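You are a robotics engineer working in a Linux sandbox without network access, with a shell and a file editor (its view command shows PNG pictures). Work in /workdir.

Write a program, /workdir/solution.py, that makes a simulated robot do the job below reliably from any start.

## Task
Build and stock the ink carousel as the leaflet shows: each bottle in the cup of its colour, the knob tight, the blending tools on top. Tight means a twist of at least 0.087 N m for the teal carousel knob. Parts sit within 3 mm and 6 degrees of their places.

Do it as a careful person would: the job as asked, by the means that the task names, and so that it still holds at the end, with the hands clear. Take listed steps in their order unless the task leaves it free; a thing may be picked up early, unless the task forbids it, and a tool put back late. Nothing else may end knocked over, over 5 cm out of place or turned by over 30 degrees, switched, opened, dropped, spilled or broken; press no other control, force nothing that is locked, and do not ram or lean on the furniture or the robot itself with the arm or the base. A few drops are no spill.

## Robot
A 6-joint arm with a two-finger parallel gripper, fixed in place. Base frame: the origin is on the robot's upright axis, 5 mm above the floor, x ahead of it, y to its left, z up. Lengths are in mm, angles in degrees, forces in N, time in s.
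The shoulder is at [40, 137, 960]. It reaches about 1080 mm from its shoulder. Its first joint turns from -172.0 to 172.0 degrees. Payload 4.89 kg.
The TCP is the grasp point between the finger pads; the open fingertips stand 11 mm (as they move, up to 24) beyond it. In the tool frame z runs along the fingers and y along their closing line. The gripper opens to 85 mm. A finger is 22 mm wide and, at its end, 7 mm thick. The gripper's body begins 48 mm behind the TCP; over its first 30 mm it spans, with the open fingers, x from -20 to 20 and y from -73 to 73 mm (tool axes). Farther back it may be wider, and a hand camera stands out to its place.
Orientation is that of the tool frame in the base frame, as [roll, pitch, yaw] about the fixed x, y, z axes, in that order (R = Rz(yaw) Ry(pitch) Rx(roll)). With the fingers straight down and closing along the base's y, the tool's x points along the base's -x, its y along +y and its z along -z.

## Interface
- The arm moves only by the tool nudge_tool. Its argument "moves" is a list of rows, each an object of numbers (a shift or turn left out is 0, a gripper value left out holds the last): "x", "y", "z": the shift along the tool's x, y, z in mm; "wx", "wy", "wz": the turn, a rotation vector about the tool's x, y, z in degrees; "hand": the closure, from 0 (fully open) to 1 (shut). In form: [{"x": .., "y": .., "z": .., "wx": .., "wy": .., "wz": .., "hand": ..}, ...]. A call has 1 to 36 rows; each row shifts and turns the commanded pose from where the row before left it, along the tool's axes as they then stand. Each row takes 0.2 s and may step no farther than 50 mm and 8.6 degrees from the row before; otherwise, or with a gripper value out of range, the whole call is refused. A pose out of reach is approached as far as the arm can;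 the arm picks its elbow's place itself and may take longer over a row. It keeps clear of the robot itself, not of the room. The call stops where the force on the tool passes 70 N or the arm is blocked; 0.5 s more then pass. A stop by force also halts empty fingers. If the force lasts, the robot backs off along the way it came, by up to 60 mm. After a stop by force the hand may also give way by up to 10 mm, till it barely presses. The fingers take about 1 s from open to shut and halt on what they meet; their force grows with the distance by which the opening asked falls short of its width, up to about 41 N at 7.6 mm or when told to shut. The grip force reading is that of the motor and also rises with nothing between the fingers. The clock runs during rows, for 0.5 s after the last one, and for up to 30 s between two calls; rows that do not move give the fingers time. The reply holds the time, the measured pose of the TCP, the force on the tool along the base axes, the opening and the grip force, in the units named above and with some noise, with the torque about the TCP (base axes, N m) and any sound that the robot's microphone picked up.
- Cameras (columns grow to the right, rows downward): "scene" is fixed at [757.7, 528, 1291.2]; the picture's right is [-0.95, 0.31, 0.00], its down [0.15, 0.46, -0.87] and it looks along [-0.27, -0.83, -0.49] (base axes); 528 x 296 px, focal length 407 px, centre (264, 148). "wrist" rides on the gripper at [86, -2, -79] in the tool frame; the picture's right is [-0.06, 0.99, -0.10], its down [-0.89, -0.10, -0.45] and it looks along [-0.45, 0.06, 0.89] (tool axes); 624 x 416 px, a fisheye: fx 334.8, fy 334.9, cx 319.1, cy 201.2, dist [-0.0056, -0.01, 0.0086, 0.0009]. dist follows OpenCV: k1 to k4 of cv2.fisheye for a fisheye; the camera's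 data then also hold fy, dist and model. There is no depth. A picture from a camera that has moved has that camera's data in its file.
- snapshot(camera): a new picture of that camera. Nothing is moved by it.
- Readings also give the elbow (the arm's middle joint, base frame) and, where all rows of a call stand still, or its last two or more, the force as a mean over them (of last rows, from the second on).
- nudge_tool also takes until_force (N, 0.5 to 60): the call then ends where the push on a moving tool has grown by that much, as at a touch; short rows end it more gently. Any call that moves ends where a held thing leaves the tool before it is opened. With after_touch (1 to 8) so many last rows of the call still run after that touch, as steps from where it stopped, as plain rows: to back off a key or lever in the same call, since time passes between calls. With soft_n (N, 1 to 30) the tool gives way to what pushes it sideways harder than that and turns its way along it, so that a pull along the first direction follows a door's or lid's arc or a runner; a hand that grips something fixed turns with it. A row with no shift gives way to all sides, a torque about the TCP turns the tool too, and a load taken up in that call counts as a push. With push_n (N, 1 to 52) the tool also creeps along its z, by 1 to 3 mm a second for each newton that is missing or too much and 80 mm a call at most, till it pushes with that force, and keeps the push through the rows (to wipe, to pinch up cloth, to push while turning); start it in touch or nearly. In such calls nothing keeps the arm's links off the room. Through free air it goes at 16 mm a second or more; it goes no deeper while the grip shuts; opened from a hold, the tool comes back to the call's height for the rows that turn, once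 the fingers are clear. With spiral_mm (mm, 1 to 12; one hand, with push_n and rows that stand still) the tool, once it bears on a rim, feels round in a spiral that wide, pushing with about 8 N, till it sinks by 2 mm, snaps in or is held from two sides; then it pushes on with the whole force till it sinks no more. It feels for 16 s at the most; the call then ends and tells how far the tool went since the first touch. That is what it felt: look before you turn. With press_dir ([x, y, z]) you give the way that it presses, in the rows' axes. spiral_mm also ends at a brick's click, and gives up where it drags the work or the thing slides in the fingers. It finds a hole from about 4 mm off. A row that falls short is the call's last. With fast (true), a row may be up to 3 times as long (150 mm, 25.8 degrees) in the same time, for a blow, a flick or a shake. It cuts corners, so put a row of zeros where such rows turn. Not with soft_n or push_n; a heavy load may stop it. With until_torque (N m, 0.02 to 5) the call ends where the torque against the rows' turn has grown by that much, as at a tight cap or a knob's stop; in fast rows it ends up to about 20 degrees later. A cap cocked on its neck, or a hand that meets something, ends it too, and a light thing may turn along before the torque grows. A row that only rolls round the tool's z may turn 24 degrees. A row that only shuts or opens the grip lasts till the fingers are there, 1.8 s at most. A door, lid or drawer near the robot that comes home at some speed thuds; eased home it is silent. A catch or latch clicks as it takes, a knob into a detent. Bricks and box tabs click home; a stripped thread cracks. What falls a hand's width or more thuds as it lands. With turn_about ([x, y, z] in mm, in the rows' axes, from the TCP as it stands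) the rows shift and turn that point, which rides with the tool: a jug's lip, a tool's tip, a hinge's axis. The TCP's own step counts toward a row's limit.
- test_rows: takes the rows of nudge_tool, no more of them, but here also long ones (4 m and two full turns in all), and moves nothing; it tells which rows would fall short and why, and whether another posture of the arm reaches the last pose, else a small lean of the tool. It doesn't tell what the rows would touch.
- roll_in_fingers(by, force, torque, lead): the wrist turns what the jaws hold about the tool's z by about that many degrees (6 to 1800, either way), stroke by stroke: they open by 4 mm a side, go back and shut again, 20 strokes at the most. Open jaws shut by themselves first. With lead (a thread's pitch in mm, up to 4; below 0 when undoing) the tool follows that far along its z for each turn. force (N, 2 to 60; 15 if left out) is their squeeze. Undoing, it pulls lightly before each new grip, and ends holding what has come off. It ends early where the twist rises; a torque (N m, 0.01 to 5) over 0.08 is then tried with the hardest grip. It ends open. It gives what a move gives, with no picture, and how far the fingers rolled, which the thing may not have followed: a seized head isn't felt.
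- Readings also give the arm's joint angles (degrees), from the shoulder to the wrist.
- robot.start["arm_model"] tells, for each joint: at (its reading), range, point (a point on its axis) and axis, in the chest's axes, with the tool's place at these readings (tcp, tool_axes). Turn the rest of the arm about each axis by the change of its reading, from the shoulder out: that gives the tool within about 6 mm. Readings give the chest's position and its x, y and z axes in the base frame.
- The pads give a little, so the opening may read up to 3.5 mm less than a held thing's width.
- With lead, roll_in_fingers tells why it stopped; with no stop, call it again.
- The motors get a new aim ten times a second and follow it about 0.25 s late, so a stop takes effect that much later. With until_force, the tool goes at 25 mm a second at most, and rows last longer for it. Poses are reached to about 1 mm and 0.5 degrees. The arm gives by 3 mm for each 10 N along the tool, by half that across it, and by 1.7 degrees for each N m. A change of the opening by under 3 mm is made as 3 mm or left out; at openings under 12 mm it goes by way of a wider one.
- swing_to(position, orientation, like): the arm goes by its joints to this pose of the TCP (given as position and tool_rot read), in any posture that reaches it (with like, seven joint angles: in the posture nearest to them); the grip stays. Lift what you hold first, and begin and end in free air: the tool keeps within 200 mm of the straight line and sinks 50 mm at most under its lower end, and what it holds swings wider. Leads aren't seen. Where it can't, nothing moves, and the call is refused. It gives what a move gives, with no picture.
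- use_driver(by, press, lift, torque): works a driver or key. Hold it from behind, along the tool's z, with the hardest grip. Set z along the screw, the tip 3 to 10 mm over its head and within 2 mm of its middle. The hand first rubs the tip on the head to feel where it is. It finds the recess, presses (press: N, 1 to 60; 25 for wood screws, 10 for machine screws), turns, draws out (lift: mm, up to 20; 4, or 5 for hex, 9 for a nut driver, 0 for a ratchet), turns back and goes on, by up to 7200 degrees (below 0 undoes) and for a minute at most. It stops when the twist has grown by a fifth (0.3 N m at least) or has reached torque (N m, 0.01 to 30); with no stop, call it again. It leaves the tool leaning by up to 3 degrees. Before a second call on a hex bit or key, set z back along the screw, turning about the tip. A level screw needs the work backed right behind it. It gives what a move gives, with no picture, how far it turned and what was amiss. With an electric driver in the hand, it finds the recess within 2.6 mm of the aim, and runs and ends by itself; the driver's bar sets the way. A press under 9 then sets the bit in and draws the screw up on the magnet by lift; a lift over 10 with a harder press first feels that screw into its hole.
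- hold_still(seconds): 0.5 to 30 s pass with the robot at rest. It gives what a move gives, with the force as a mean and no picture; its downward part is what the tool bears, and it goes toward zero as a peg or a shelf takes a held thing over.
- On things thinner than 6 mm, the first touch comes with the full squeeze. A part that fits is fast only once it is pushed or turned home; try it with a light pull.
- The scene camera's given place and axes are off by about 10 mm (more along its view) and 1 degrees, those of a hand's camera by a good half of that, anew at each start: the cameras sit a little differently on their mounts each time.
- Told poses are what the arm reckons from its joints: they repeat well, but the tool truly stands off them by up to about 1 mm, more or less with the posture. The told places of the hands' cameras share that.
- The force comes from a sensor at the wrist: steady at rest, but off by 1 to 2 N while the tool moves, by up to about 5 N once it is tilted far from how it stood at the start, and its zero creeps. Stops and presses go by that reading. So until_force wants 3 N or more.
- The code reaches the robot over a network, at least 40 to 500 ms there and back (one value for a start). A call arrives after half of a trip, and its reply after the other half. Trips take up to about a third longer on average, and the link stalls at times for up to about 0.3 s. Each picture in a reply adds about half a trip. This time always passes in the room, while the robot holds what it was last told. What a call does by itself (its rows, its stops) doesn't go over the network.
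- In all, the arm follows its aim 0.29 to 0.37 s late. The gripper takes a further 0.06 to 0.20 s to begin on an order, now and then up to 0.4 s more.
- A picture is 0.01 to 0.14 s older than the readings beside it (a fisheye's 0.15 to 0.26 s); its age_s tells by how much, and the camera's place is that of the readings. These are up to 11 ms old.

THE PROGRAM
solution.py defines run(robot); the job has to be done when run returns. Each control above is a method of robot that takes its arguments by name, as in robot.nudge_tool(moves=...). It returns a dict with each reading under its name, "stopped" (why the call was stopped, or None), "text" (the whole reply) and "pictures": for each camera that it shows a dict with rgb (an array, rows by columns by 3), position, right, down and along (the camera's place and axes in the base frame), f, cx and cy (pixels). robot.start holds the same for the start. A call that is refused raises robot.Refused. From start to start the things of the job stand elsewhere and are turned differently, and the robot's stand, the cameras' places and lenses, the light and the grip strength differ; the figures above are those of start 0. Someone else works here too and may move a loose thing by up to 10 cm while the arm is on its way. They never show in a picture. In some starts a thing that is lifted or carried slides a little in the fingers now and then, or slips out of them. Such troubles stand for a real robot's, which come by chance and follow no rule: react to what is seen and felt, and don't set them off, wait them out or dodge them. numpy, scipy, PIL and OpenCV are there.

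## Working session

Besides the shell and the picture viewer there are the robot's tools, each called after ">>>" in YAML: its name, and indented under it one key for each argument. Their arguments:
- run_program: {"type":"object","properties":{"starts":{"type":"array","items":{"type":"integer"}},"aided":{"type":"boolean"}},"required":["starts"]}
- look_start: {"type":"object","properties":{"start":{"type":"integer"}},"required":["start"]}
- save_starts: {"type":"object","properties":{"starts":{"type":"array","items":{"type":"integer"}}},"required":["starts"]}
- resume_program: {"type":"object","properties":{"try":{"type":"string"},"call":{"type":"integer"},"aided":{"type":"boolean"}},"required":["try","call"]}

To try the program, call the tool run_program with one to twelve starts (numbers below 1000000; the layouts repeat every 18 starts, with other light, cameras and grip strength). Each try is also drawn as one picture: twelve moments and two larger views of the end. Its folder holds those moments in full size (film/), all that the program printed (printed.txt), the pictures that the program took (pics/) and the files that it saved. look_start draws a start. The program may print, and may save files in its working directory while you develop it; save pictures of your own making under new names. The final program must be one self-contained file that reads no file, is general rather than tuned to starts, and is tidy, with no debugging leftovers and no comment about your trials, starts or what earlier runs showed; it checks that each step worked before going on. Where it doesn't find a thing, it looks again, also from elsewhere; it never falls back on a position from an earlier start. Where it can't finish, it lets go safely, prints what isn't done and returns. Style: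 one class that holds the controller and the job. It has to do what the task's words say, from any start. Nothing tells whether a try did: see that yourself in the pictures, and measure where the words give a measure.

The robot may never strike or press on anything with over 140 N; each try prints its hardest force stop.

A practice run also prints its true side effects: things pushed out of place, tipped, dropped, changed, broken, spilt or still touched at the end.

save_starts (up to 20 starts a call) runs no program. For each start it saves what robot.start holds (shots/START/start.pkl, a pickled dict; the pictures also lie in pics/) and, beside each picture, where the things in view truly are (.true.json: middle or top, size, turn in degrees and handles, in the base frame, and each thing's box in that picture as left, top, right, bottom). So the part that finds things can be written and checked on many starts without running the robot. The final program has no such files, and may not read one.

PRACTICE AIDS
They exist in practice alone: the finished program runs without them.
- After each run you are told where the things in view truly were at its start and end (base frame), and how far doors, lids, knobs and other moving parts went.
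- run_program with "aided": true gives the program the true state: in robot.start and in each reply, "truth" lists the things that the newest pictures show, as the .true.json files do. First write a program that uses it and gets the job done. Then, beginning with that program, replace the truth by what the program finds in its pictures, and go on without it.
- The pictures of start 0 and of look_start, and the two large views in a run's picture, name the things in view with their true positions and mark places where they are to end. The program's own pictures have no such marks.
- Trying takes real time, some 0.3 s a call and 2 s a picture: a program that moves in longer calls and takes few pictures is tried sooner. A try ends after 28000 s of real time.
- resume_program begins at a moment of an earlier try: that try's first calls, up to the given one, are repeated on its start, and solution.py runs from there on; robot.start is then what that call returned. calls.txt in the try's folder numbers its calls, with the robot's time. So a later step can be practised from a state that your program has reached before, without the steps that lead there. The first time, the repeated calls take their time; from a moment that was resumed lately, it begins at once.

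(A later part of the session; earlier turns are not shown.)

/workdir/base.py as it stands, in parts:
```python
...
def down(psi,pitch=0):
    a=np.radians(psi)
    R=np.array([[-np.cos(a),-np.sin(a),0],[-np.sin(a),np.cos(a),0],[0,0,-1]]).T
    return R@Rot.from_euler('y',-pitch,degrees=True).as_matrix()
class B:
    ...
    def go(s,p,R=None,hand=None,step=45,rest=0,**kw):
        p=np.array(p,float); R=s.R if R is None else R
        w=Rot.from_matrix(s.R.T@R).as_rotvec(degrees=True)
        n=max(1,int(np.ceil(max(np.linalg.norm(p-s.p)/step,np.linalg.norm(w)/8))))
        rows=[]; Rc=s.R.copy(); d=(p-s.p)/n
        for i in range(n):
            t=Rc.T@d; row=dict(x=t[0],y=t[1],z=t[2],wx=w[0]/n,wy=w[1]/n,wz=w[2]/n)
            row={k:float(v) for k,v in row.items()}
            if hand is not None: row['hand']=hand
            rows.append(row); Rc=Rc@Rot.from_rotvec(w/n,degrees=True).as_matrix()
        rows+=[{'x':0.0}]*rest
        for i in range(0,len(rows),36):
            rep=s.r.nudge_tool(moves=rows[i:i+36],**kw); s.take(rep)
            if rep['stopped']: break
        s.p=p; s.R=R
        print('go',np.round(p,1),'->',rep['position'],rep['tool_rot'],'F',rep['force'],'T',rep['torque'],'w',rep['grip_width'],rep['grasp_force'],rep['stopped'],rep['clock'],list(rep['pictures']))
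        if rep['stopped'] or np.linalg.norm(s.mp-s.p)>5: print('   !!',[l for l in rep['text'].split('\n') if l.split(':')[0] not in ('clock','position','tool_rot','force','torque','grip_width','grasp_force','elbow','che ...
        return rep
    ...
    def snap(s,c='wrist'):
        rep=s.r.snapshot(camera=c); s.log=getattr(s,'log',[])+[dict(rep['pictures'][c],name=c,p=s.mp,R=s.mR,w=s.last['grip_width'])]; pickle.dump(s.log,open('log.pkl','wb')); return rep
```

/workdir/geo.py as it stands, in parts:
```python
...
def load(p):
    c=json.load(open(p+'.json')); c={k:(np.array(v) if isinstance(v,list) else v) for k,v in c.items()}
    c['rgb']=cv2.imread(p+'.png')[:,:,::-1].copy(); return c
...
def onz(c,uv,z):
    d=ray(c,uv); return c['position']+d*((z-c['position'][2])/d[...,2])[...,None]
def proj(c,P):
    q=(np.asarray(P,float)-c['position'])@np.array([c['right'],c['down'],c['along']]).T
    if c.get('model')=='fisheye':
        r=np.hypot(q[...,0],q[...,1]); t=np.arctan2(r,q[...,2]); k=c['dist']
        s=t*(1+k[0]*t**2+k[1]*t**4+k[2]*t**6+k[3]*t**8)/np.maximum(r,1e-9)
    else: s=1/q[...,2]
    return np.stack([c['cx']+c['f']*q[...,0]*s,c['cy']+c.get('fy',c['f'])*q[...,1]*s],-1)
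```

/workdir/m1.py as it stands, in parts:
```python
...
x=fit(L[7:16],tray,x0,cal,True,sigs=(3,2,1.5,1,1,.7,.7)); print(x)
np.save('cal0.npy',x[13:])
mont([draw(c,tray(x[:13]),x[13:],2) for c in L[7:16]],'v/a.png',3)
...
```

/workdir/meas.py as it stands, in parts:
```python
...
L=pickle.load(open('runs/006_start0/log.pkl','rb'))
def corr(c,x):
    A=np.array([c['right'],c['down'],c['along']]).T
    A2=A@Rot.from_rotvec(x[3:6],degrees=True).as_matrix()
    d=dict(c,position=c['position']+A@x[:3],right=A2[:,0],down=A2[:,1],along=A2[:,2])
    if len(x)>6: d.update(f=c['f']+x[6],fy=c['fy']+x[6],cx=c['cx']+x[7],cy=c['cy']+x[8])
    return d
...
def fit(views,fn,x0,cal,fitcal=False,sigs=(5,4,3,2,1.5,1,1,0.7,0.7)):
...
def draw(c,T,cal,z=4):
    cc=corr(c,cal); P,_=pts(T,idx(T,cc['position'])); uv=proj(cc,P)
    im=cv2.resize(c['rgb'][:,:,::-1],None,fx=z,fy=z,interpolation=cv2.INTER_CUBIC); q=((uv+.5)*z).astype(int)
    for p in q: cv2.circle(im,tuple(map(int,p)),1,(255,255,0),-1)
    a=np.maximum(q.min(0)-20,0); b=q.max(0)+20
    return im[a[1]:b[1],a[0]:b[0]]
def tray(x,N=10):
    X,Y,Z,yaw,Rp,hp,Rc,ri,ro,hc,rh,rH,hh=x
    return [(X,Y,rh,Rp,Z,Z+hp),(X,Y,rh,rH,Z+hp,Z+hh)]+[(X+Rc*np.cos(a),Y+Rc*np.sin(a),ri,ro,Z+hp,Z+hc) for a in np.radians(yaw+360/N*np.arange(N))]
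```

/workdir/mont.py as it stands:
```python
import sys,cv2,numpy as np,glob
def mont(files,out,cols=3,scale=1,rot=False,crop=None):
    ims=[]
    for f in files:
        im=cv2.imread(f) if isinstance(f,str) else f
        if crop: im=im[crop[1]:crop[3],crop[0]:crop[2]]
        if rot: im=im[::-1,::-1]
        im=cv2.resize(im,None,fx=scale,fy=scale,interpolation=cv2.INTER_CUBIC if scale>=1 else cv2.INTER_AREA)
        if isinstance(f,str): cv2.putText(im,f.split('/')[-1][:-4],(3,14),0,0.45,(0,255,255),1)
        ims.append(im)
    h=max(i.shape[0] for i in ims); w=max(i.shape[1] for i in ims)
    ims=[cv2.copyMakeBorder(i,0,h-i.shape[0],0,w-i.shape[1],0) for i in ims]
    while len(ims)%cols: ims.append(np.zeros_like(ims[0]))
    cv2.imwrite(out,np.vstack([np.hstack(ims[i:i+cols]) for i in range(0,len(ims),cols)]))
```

View /workdir/v/a.png

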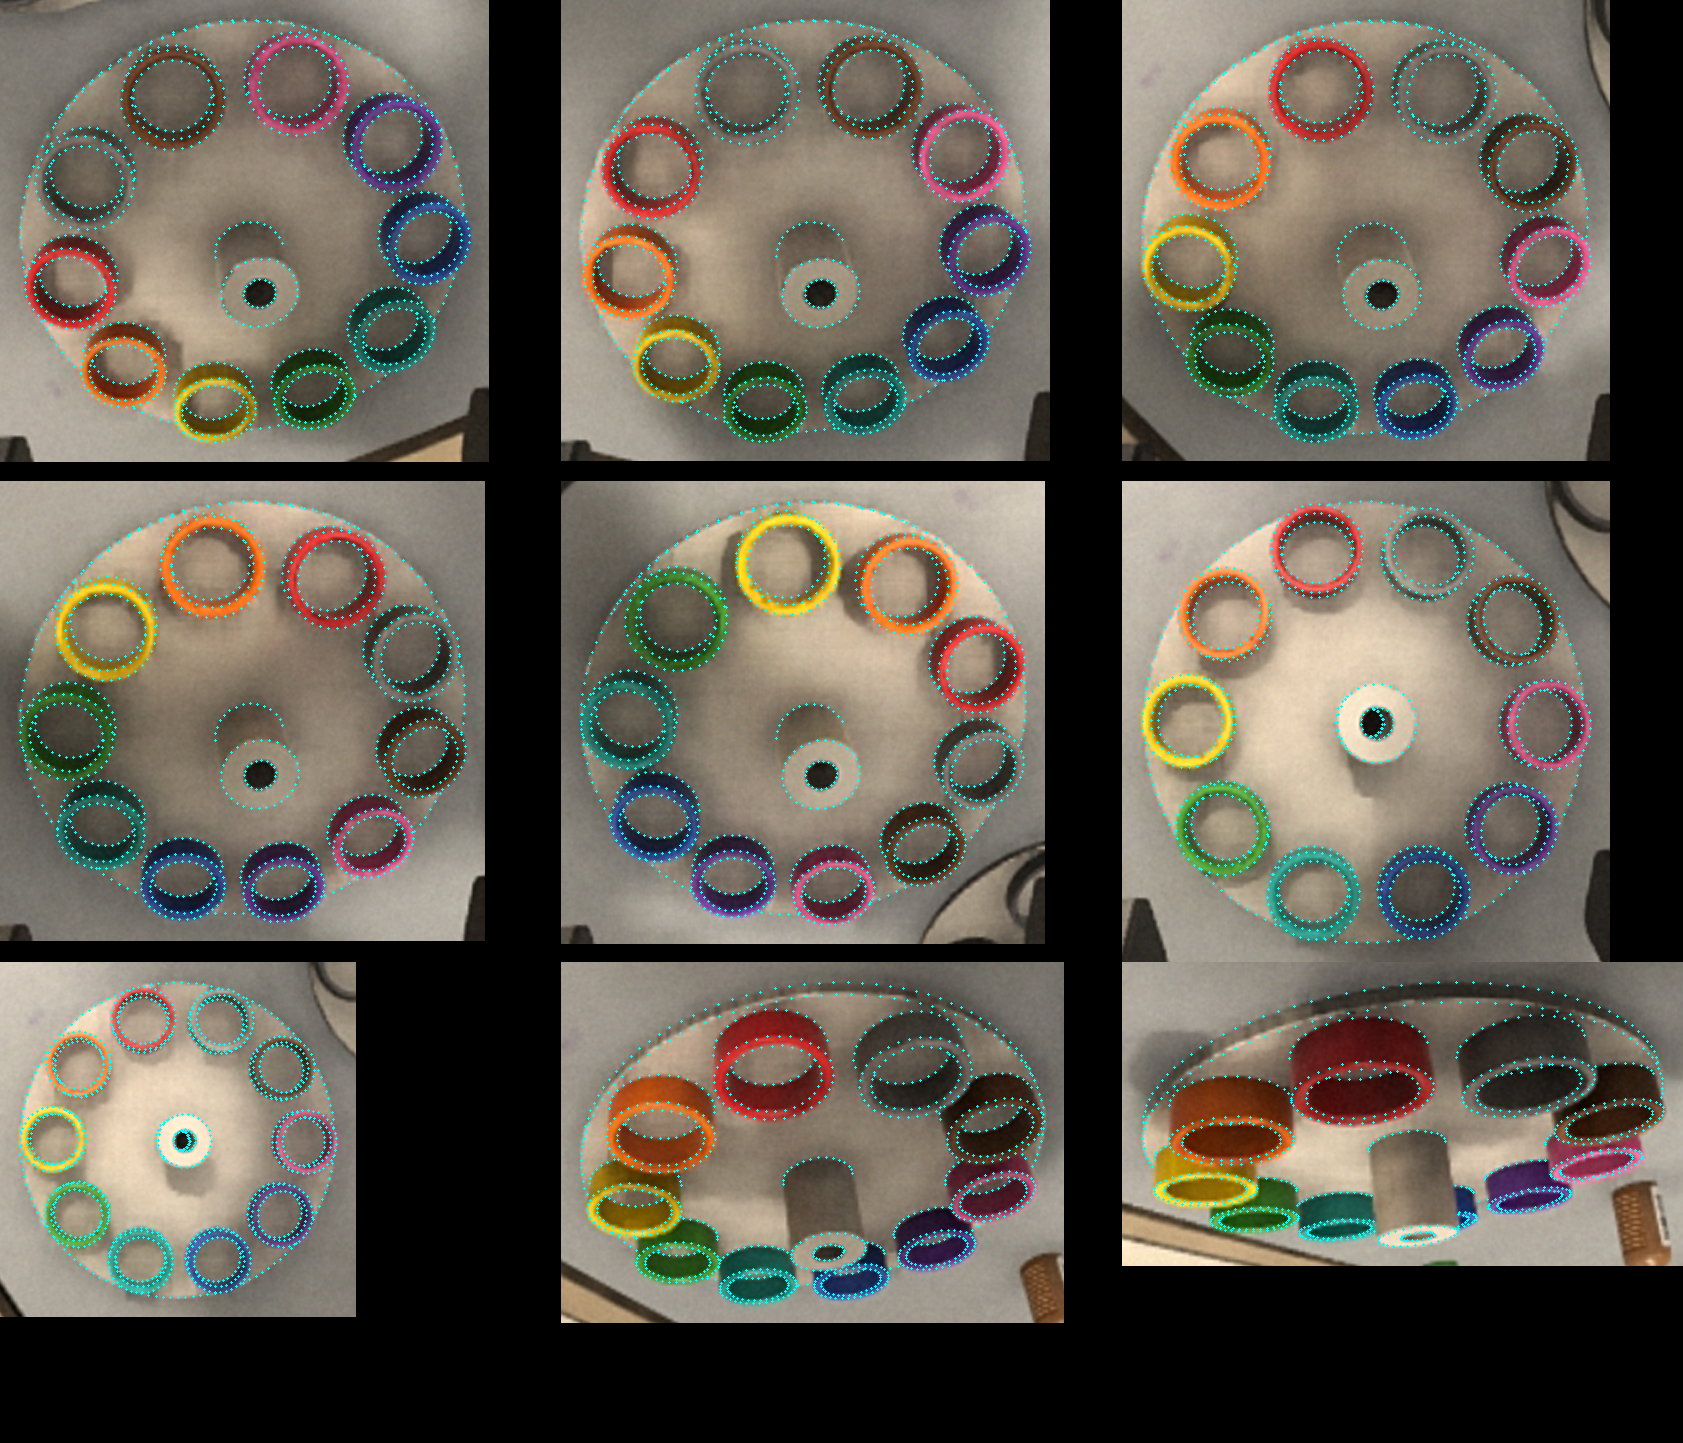

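```bash
cd /workdir; cat > m2.py <<'E'
from meas import *
np.set_printoptions(suppress=True,precision=2,linewidth=200)
cal=np.load('cal0.npy'); s=0.943
c=corr(L[17],cal)
cups=np.array([[361,160],[200,272],[314,432],[471,320]])/2+[160,50]
P=onz(c,cups,748); m=P.mean(0); print(m,np.linalg.norm(P-m,axis=1))
yaw=np.degrees(np.arctan2(*(P-m)[0,1::-1]))
x=fit(L[16:18],lambda y:tray(y,4),[365,-500,735.2,yaw,62.3,4.7,40,17.5,20.5,13,5,12,26.4],cal,sigs=(3,2,2,1.5,1,1,.7)); print(x,x[4:]/s)
ims=[draw(c,tray(x,4),cal,2) for c in L[16:18]]
f=lambda y:[(y[0],y[1],y[3],y[4],y[2],y[2]+y[5])]
x=fit(L[18:20],f,[396,-308,735.2,5.3,16,8.5],cal,sigs=(3,2,1,1,.7)); print('ring',x,x[3:]/s)
ims+=[draw(c,f(x),cal,5) for c in L[18:20]]
x=fit([L[28]],lambda y:f(np.r_[y[:2],735.2,y[2:]]),[636,-100,5.3,12.3,58.5],cal,sigs=(3,2,1,1,.7)); print('spacer',x,x[2:]/s)
f=lambda y:[(y[0],y[1],0,y[3],y[2],y[2]+y[4])]
x=fit([L[20],L[21],L[23],L[18]],f,[524,-292,735.2,64,11],cal,sigs=(4,3,2,1,1,.7)); print('foot',x,x[3:]/s)
def bill(c,xy,z0,z1,w,px=0.1):
    c=corr(c,cal); d=np.array(xy)-c['position'][:2]; print('elev',np.degrees(np.arctan2(c['position'][2]-735-(z0+z1)/2*s,np.linalg.norm(d)))); d/=np.linalg.norm(d); t=np.array([-d[1],d[0],0])
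    u,z=np.meshgrid(np.arange(-w,w,px),np.arange(z1,z0,-px))
    uv=proj(c,np.r_[xy,735.2]+s*(u[...,None]*t+z[...,None]*np.array([0,0,1]))).astype(np.float32)
    im=cv2.remap(c['rgb'][:,:,::-1].copy(),uv[...,0],uv[...,1],cv2.INTER_CUBIC); im=(255*(im/255.)**0.7).astype(np.uint8)
    for g in range(-w,w,5):
        for h in range(z0,z1,5): cv2.circle(im,(int((g+w)/px),int((z1-h)/px)),1,(0,255,255) if g==0 else (255,255,0),-1)
    for h in range(z0,z1,5):
        if h%10==0: cv2.putText(im,str(h),(0,int((z1-h)/px)),0,.45,(0,0,255))
    return im
mont([bill(L[22],x[:2],110,190,15),bill(L[21],x[:2],110,190,15),bill(L[26],[615,27],-5,80,20),bill(L[24],[484,-92],-5,80,20),bill(L[15],[432,-666],-5,80,20),bill(L[18],[537,-604],-5,85,20),bill(L[24],[556,-118],-10,85,20),bill(L[26],[556,-118],-5,85,20),bill(L[29],[797,-125],-15,40,20),bill(L[26],[797,-125],-15,40,20)],'v/a.png',5)
mont([L[i]['rgb'][::-1,::-1,::-1].copy() for i in (21,22,23,26,27,29)],'v/b.png',3,2,False,(150,60,460,360))
E
python3 m2.py
```

```text
[ 364.4  -500.67  748.  ] [39.27 39.2  39.12 39.19]
medres 0.34545672169282315
  shift [-0.35  0.07] 0.48  shift [ 0.08 -0.02] 0.23
[ 365.08 -500.72  735.21  115.08   62.41    4.9    39.88   17.61   20.98   12.58    5.08   12.02   26.37] [66.18  5.2  42.29 18.68 22.25 13.34  5.39 12.75 27.96]
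medres 0.27294008759717087
  shift [-0.2  -0.05] 0.25  shift [ 0.05 -0.02] 0.34
ring [ 395.54 -307.88  735.56    5.72   15.96    8.08] [ 6.06 16.93  8.57]
medres 0.1432363723408361
  shift [-0.03 -0.  ] 0.14
spacer [ 636.53 -100.05    5.09   12.37   57.46] [ 5.4  13.11 60.93]
medres 0.22728663449259573
  shift [-0.09 -0.06] 0.15  shift [-0.05  0.1 ] 0.26  shift [ 0.01 -0.06] 0.13  shift [-0.31 -0.29] 0.76
foot [ 523.7  -291.79  736.3    64.2     8.79] [68.08  9.32]
elev 12.070814731461839
elev 2.1005200608404087
elev 8.437330920356148
elev 16.675839661041366
elev 7.844096314262424
elev 3.573223831275568
elev 11.396178904830574
elev 3.7474105930526087
elev 27.61004578021791
elev 7.21188136926327
```

View /workdir/v/a.png

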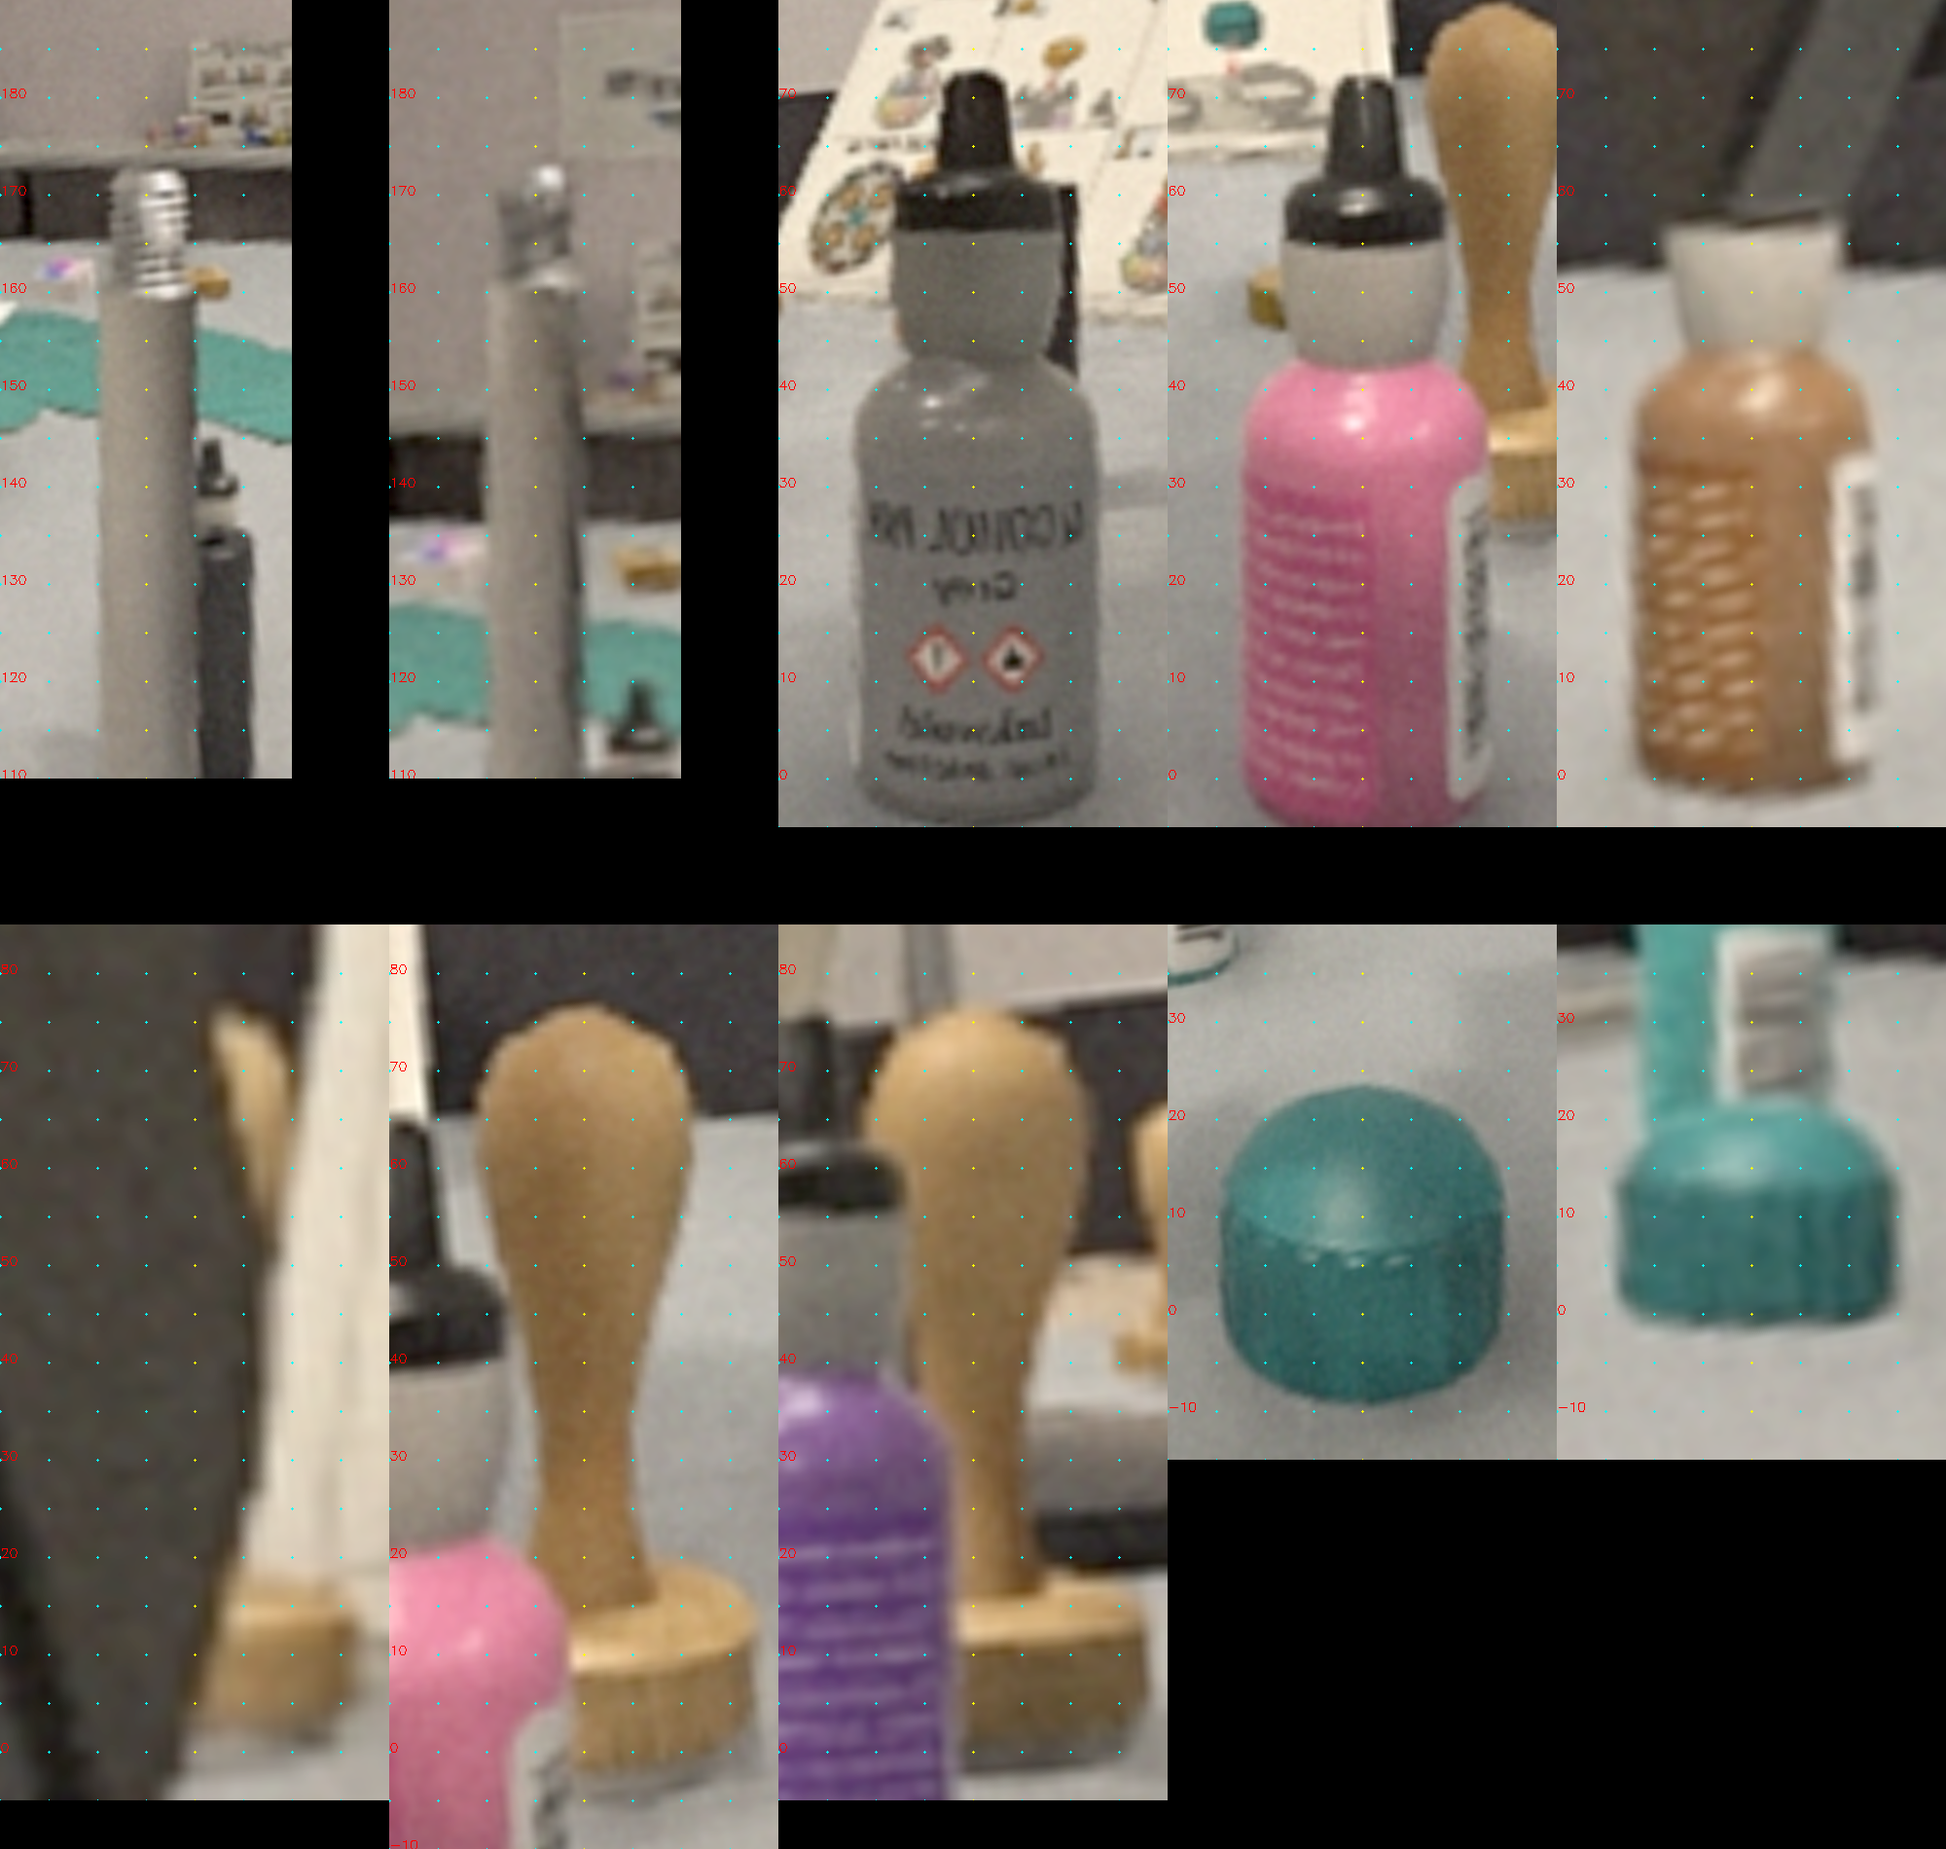

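View /workdir/v/b.png

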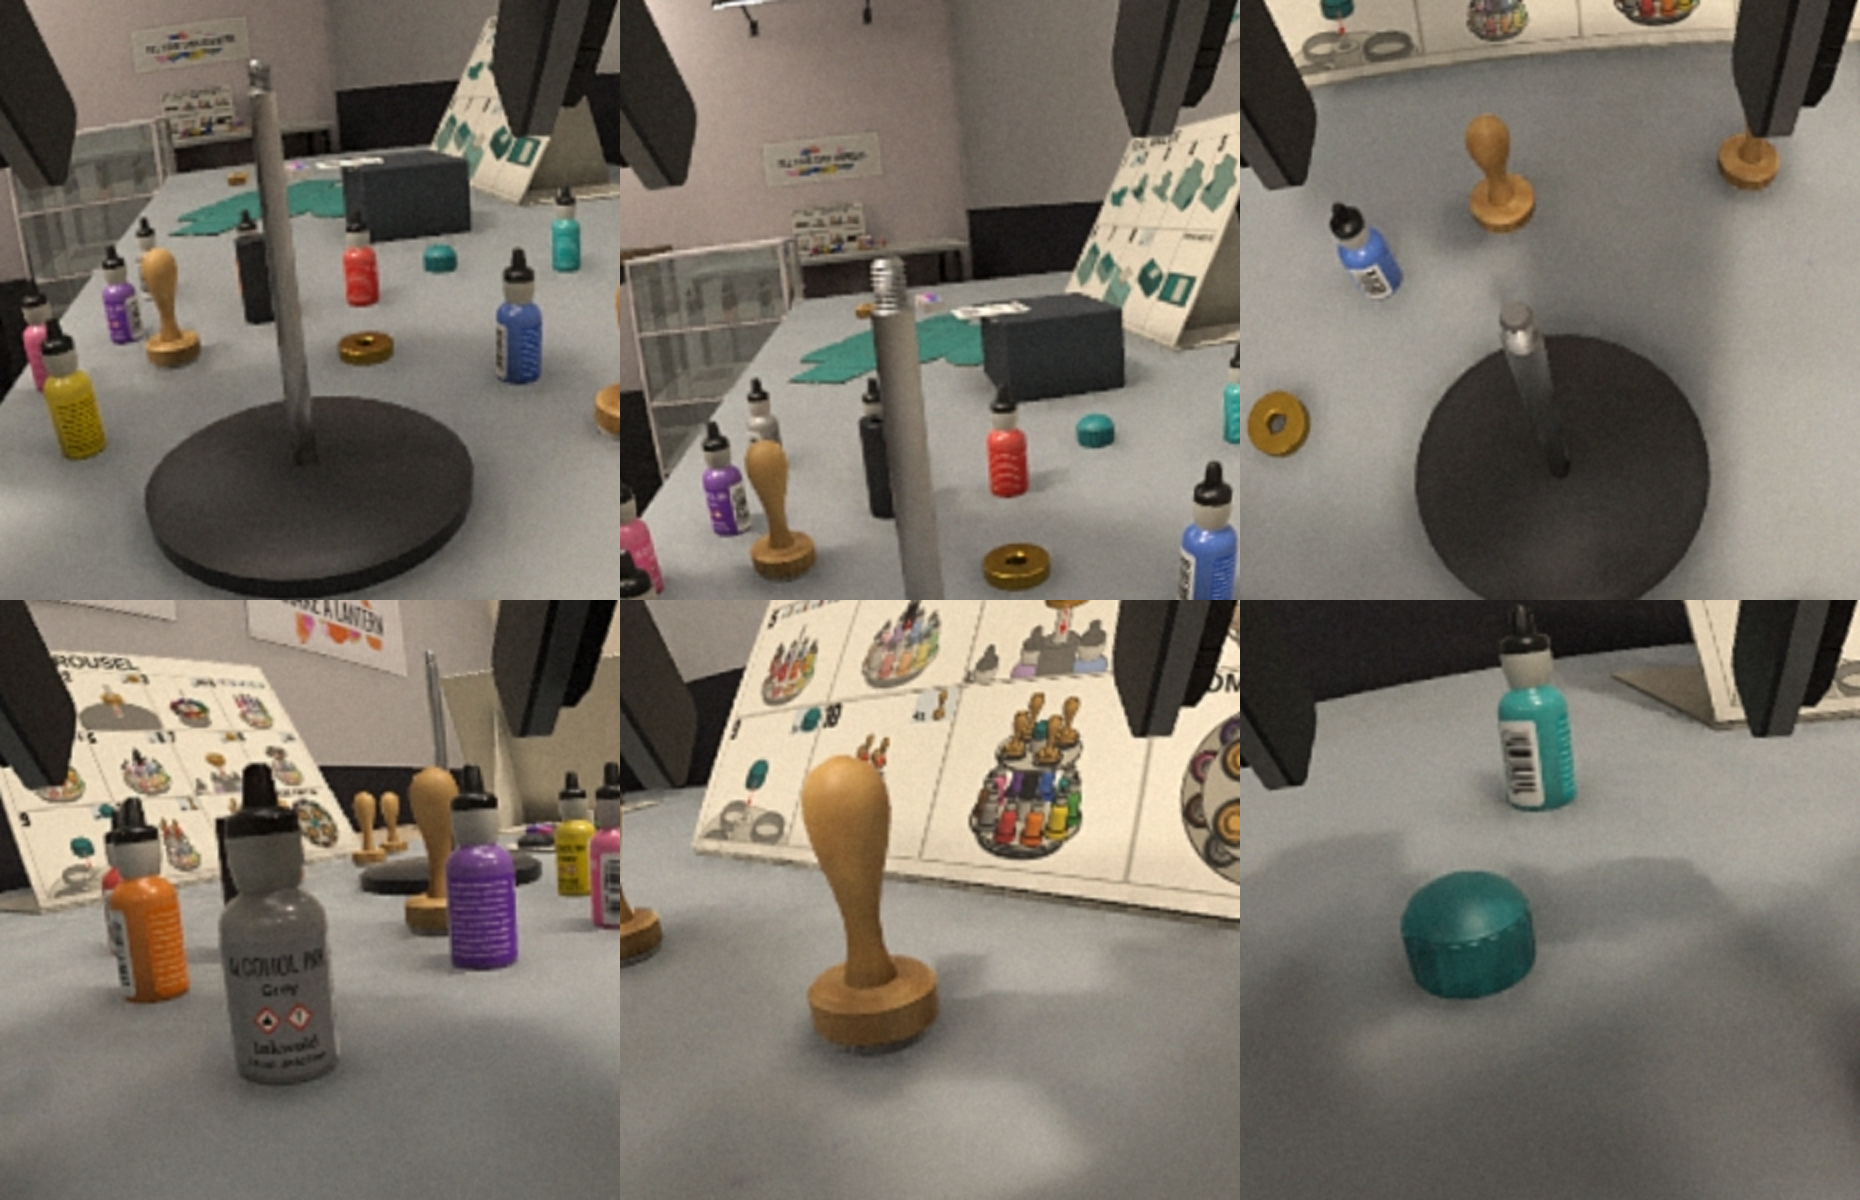

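```bash
cd /workdir
sed 's/^        print(/        log(/; s/: print(/: log(/' base.py > solution.py; cat >> solution.py <<'E'
def log(*a): print(*a,file=open('log.txt','a'))
def run(robot):
    b=B(robot)
    def view(p,psi,pitch):
        b.go(p,down(psi,pitch),rest=1); return b.snap()
    c=robot.start['pictures']['scene']; P=c['position']+c['along']*(740-c['position'][2])/c['along'][2]
    az0=np.degrees(np.arctan2(P[1],P[0])); az=np.degrees(np.arctan2(b.p[1],b.p[0]))
    pol=lambda r,a,z:[r*np.cos(np.radians(a)),r*np.sin(np.radians(a)),z]
    b.go([b.p[0],b.p[1],1090])
    sg=1 if az<az0 else -1
    b.go(pol(600,(az+az0-sg*60)/2,1090),down((az+az0-sg*60)/2))
    for a in (-60,-36,-12,12,36,60): view(pol(600,az0+sg*a,1090),az0+sg*a,0)
    for a in (48,24,0,-24,-48): view(pol(790,az0+sg*a,1090),az0+sg*a,-10)
    T=np.array([t for t in robot.start['truth'] if t['name']=='large carousel tray'][0]['centre']); az=np.degrees(np.arctan2(T[1],T[0]))
    b.go([T[0],T[1],1090],down(az))
    for psi,pitch in ((0,-22),(-60,0),(60,0),(0,30)):
        R=down(az+psi,pitch); al=R@np.array([-0.44,0,0.9]); view(T-al*230-R@np.array([81,0,-77.]),az+psi,pitch)
    pickle.dump(robot.start['truth'],open('truth.pkl','wb'))
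E
```

```text
(no output)
```

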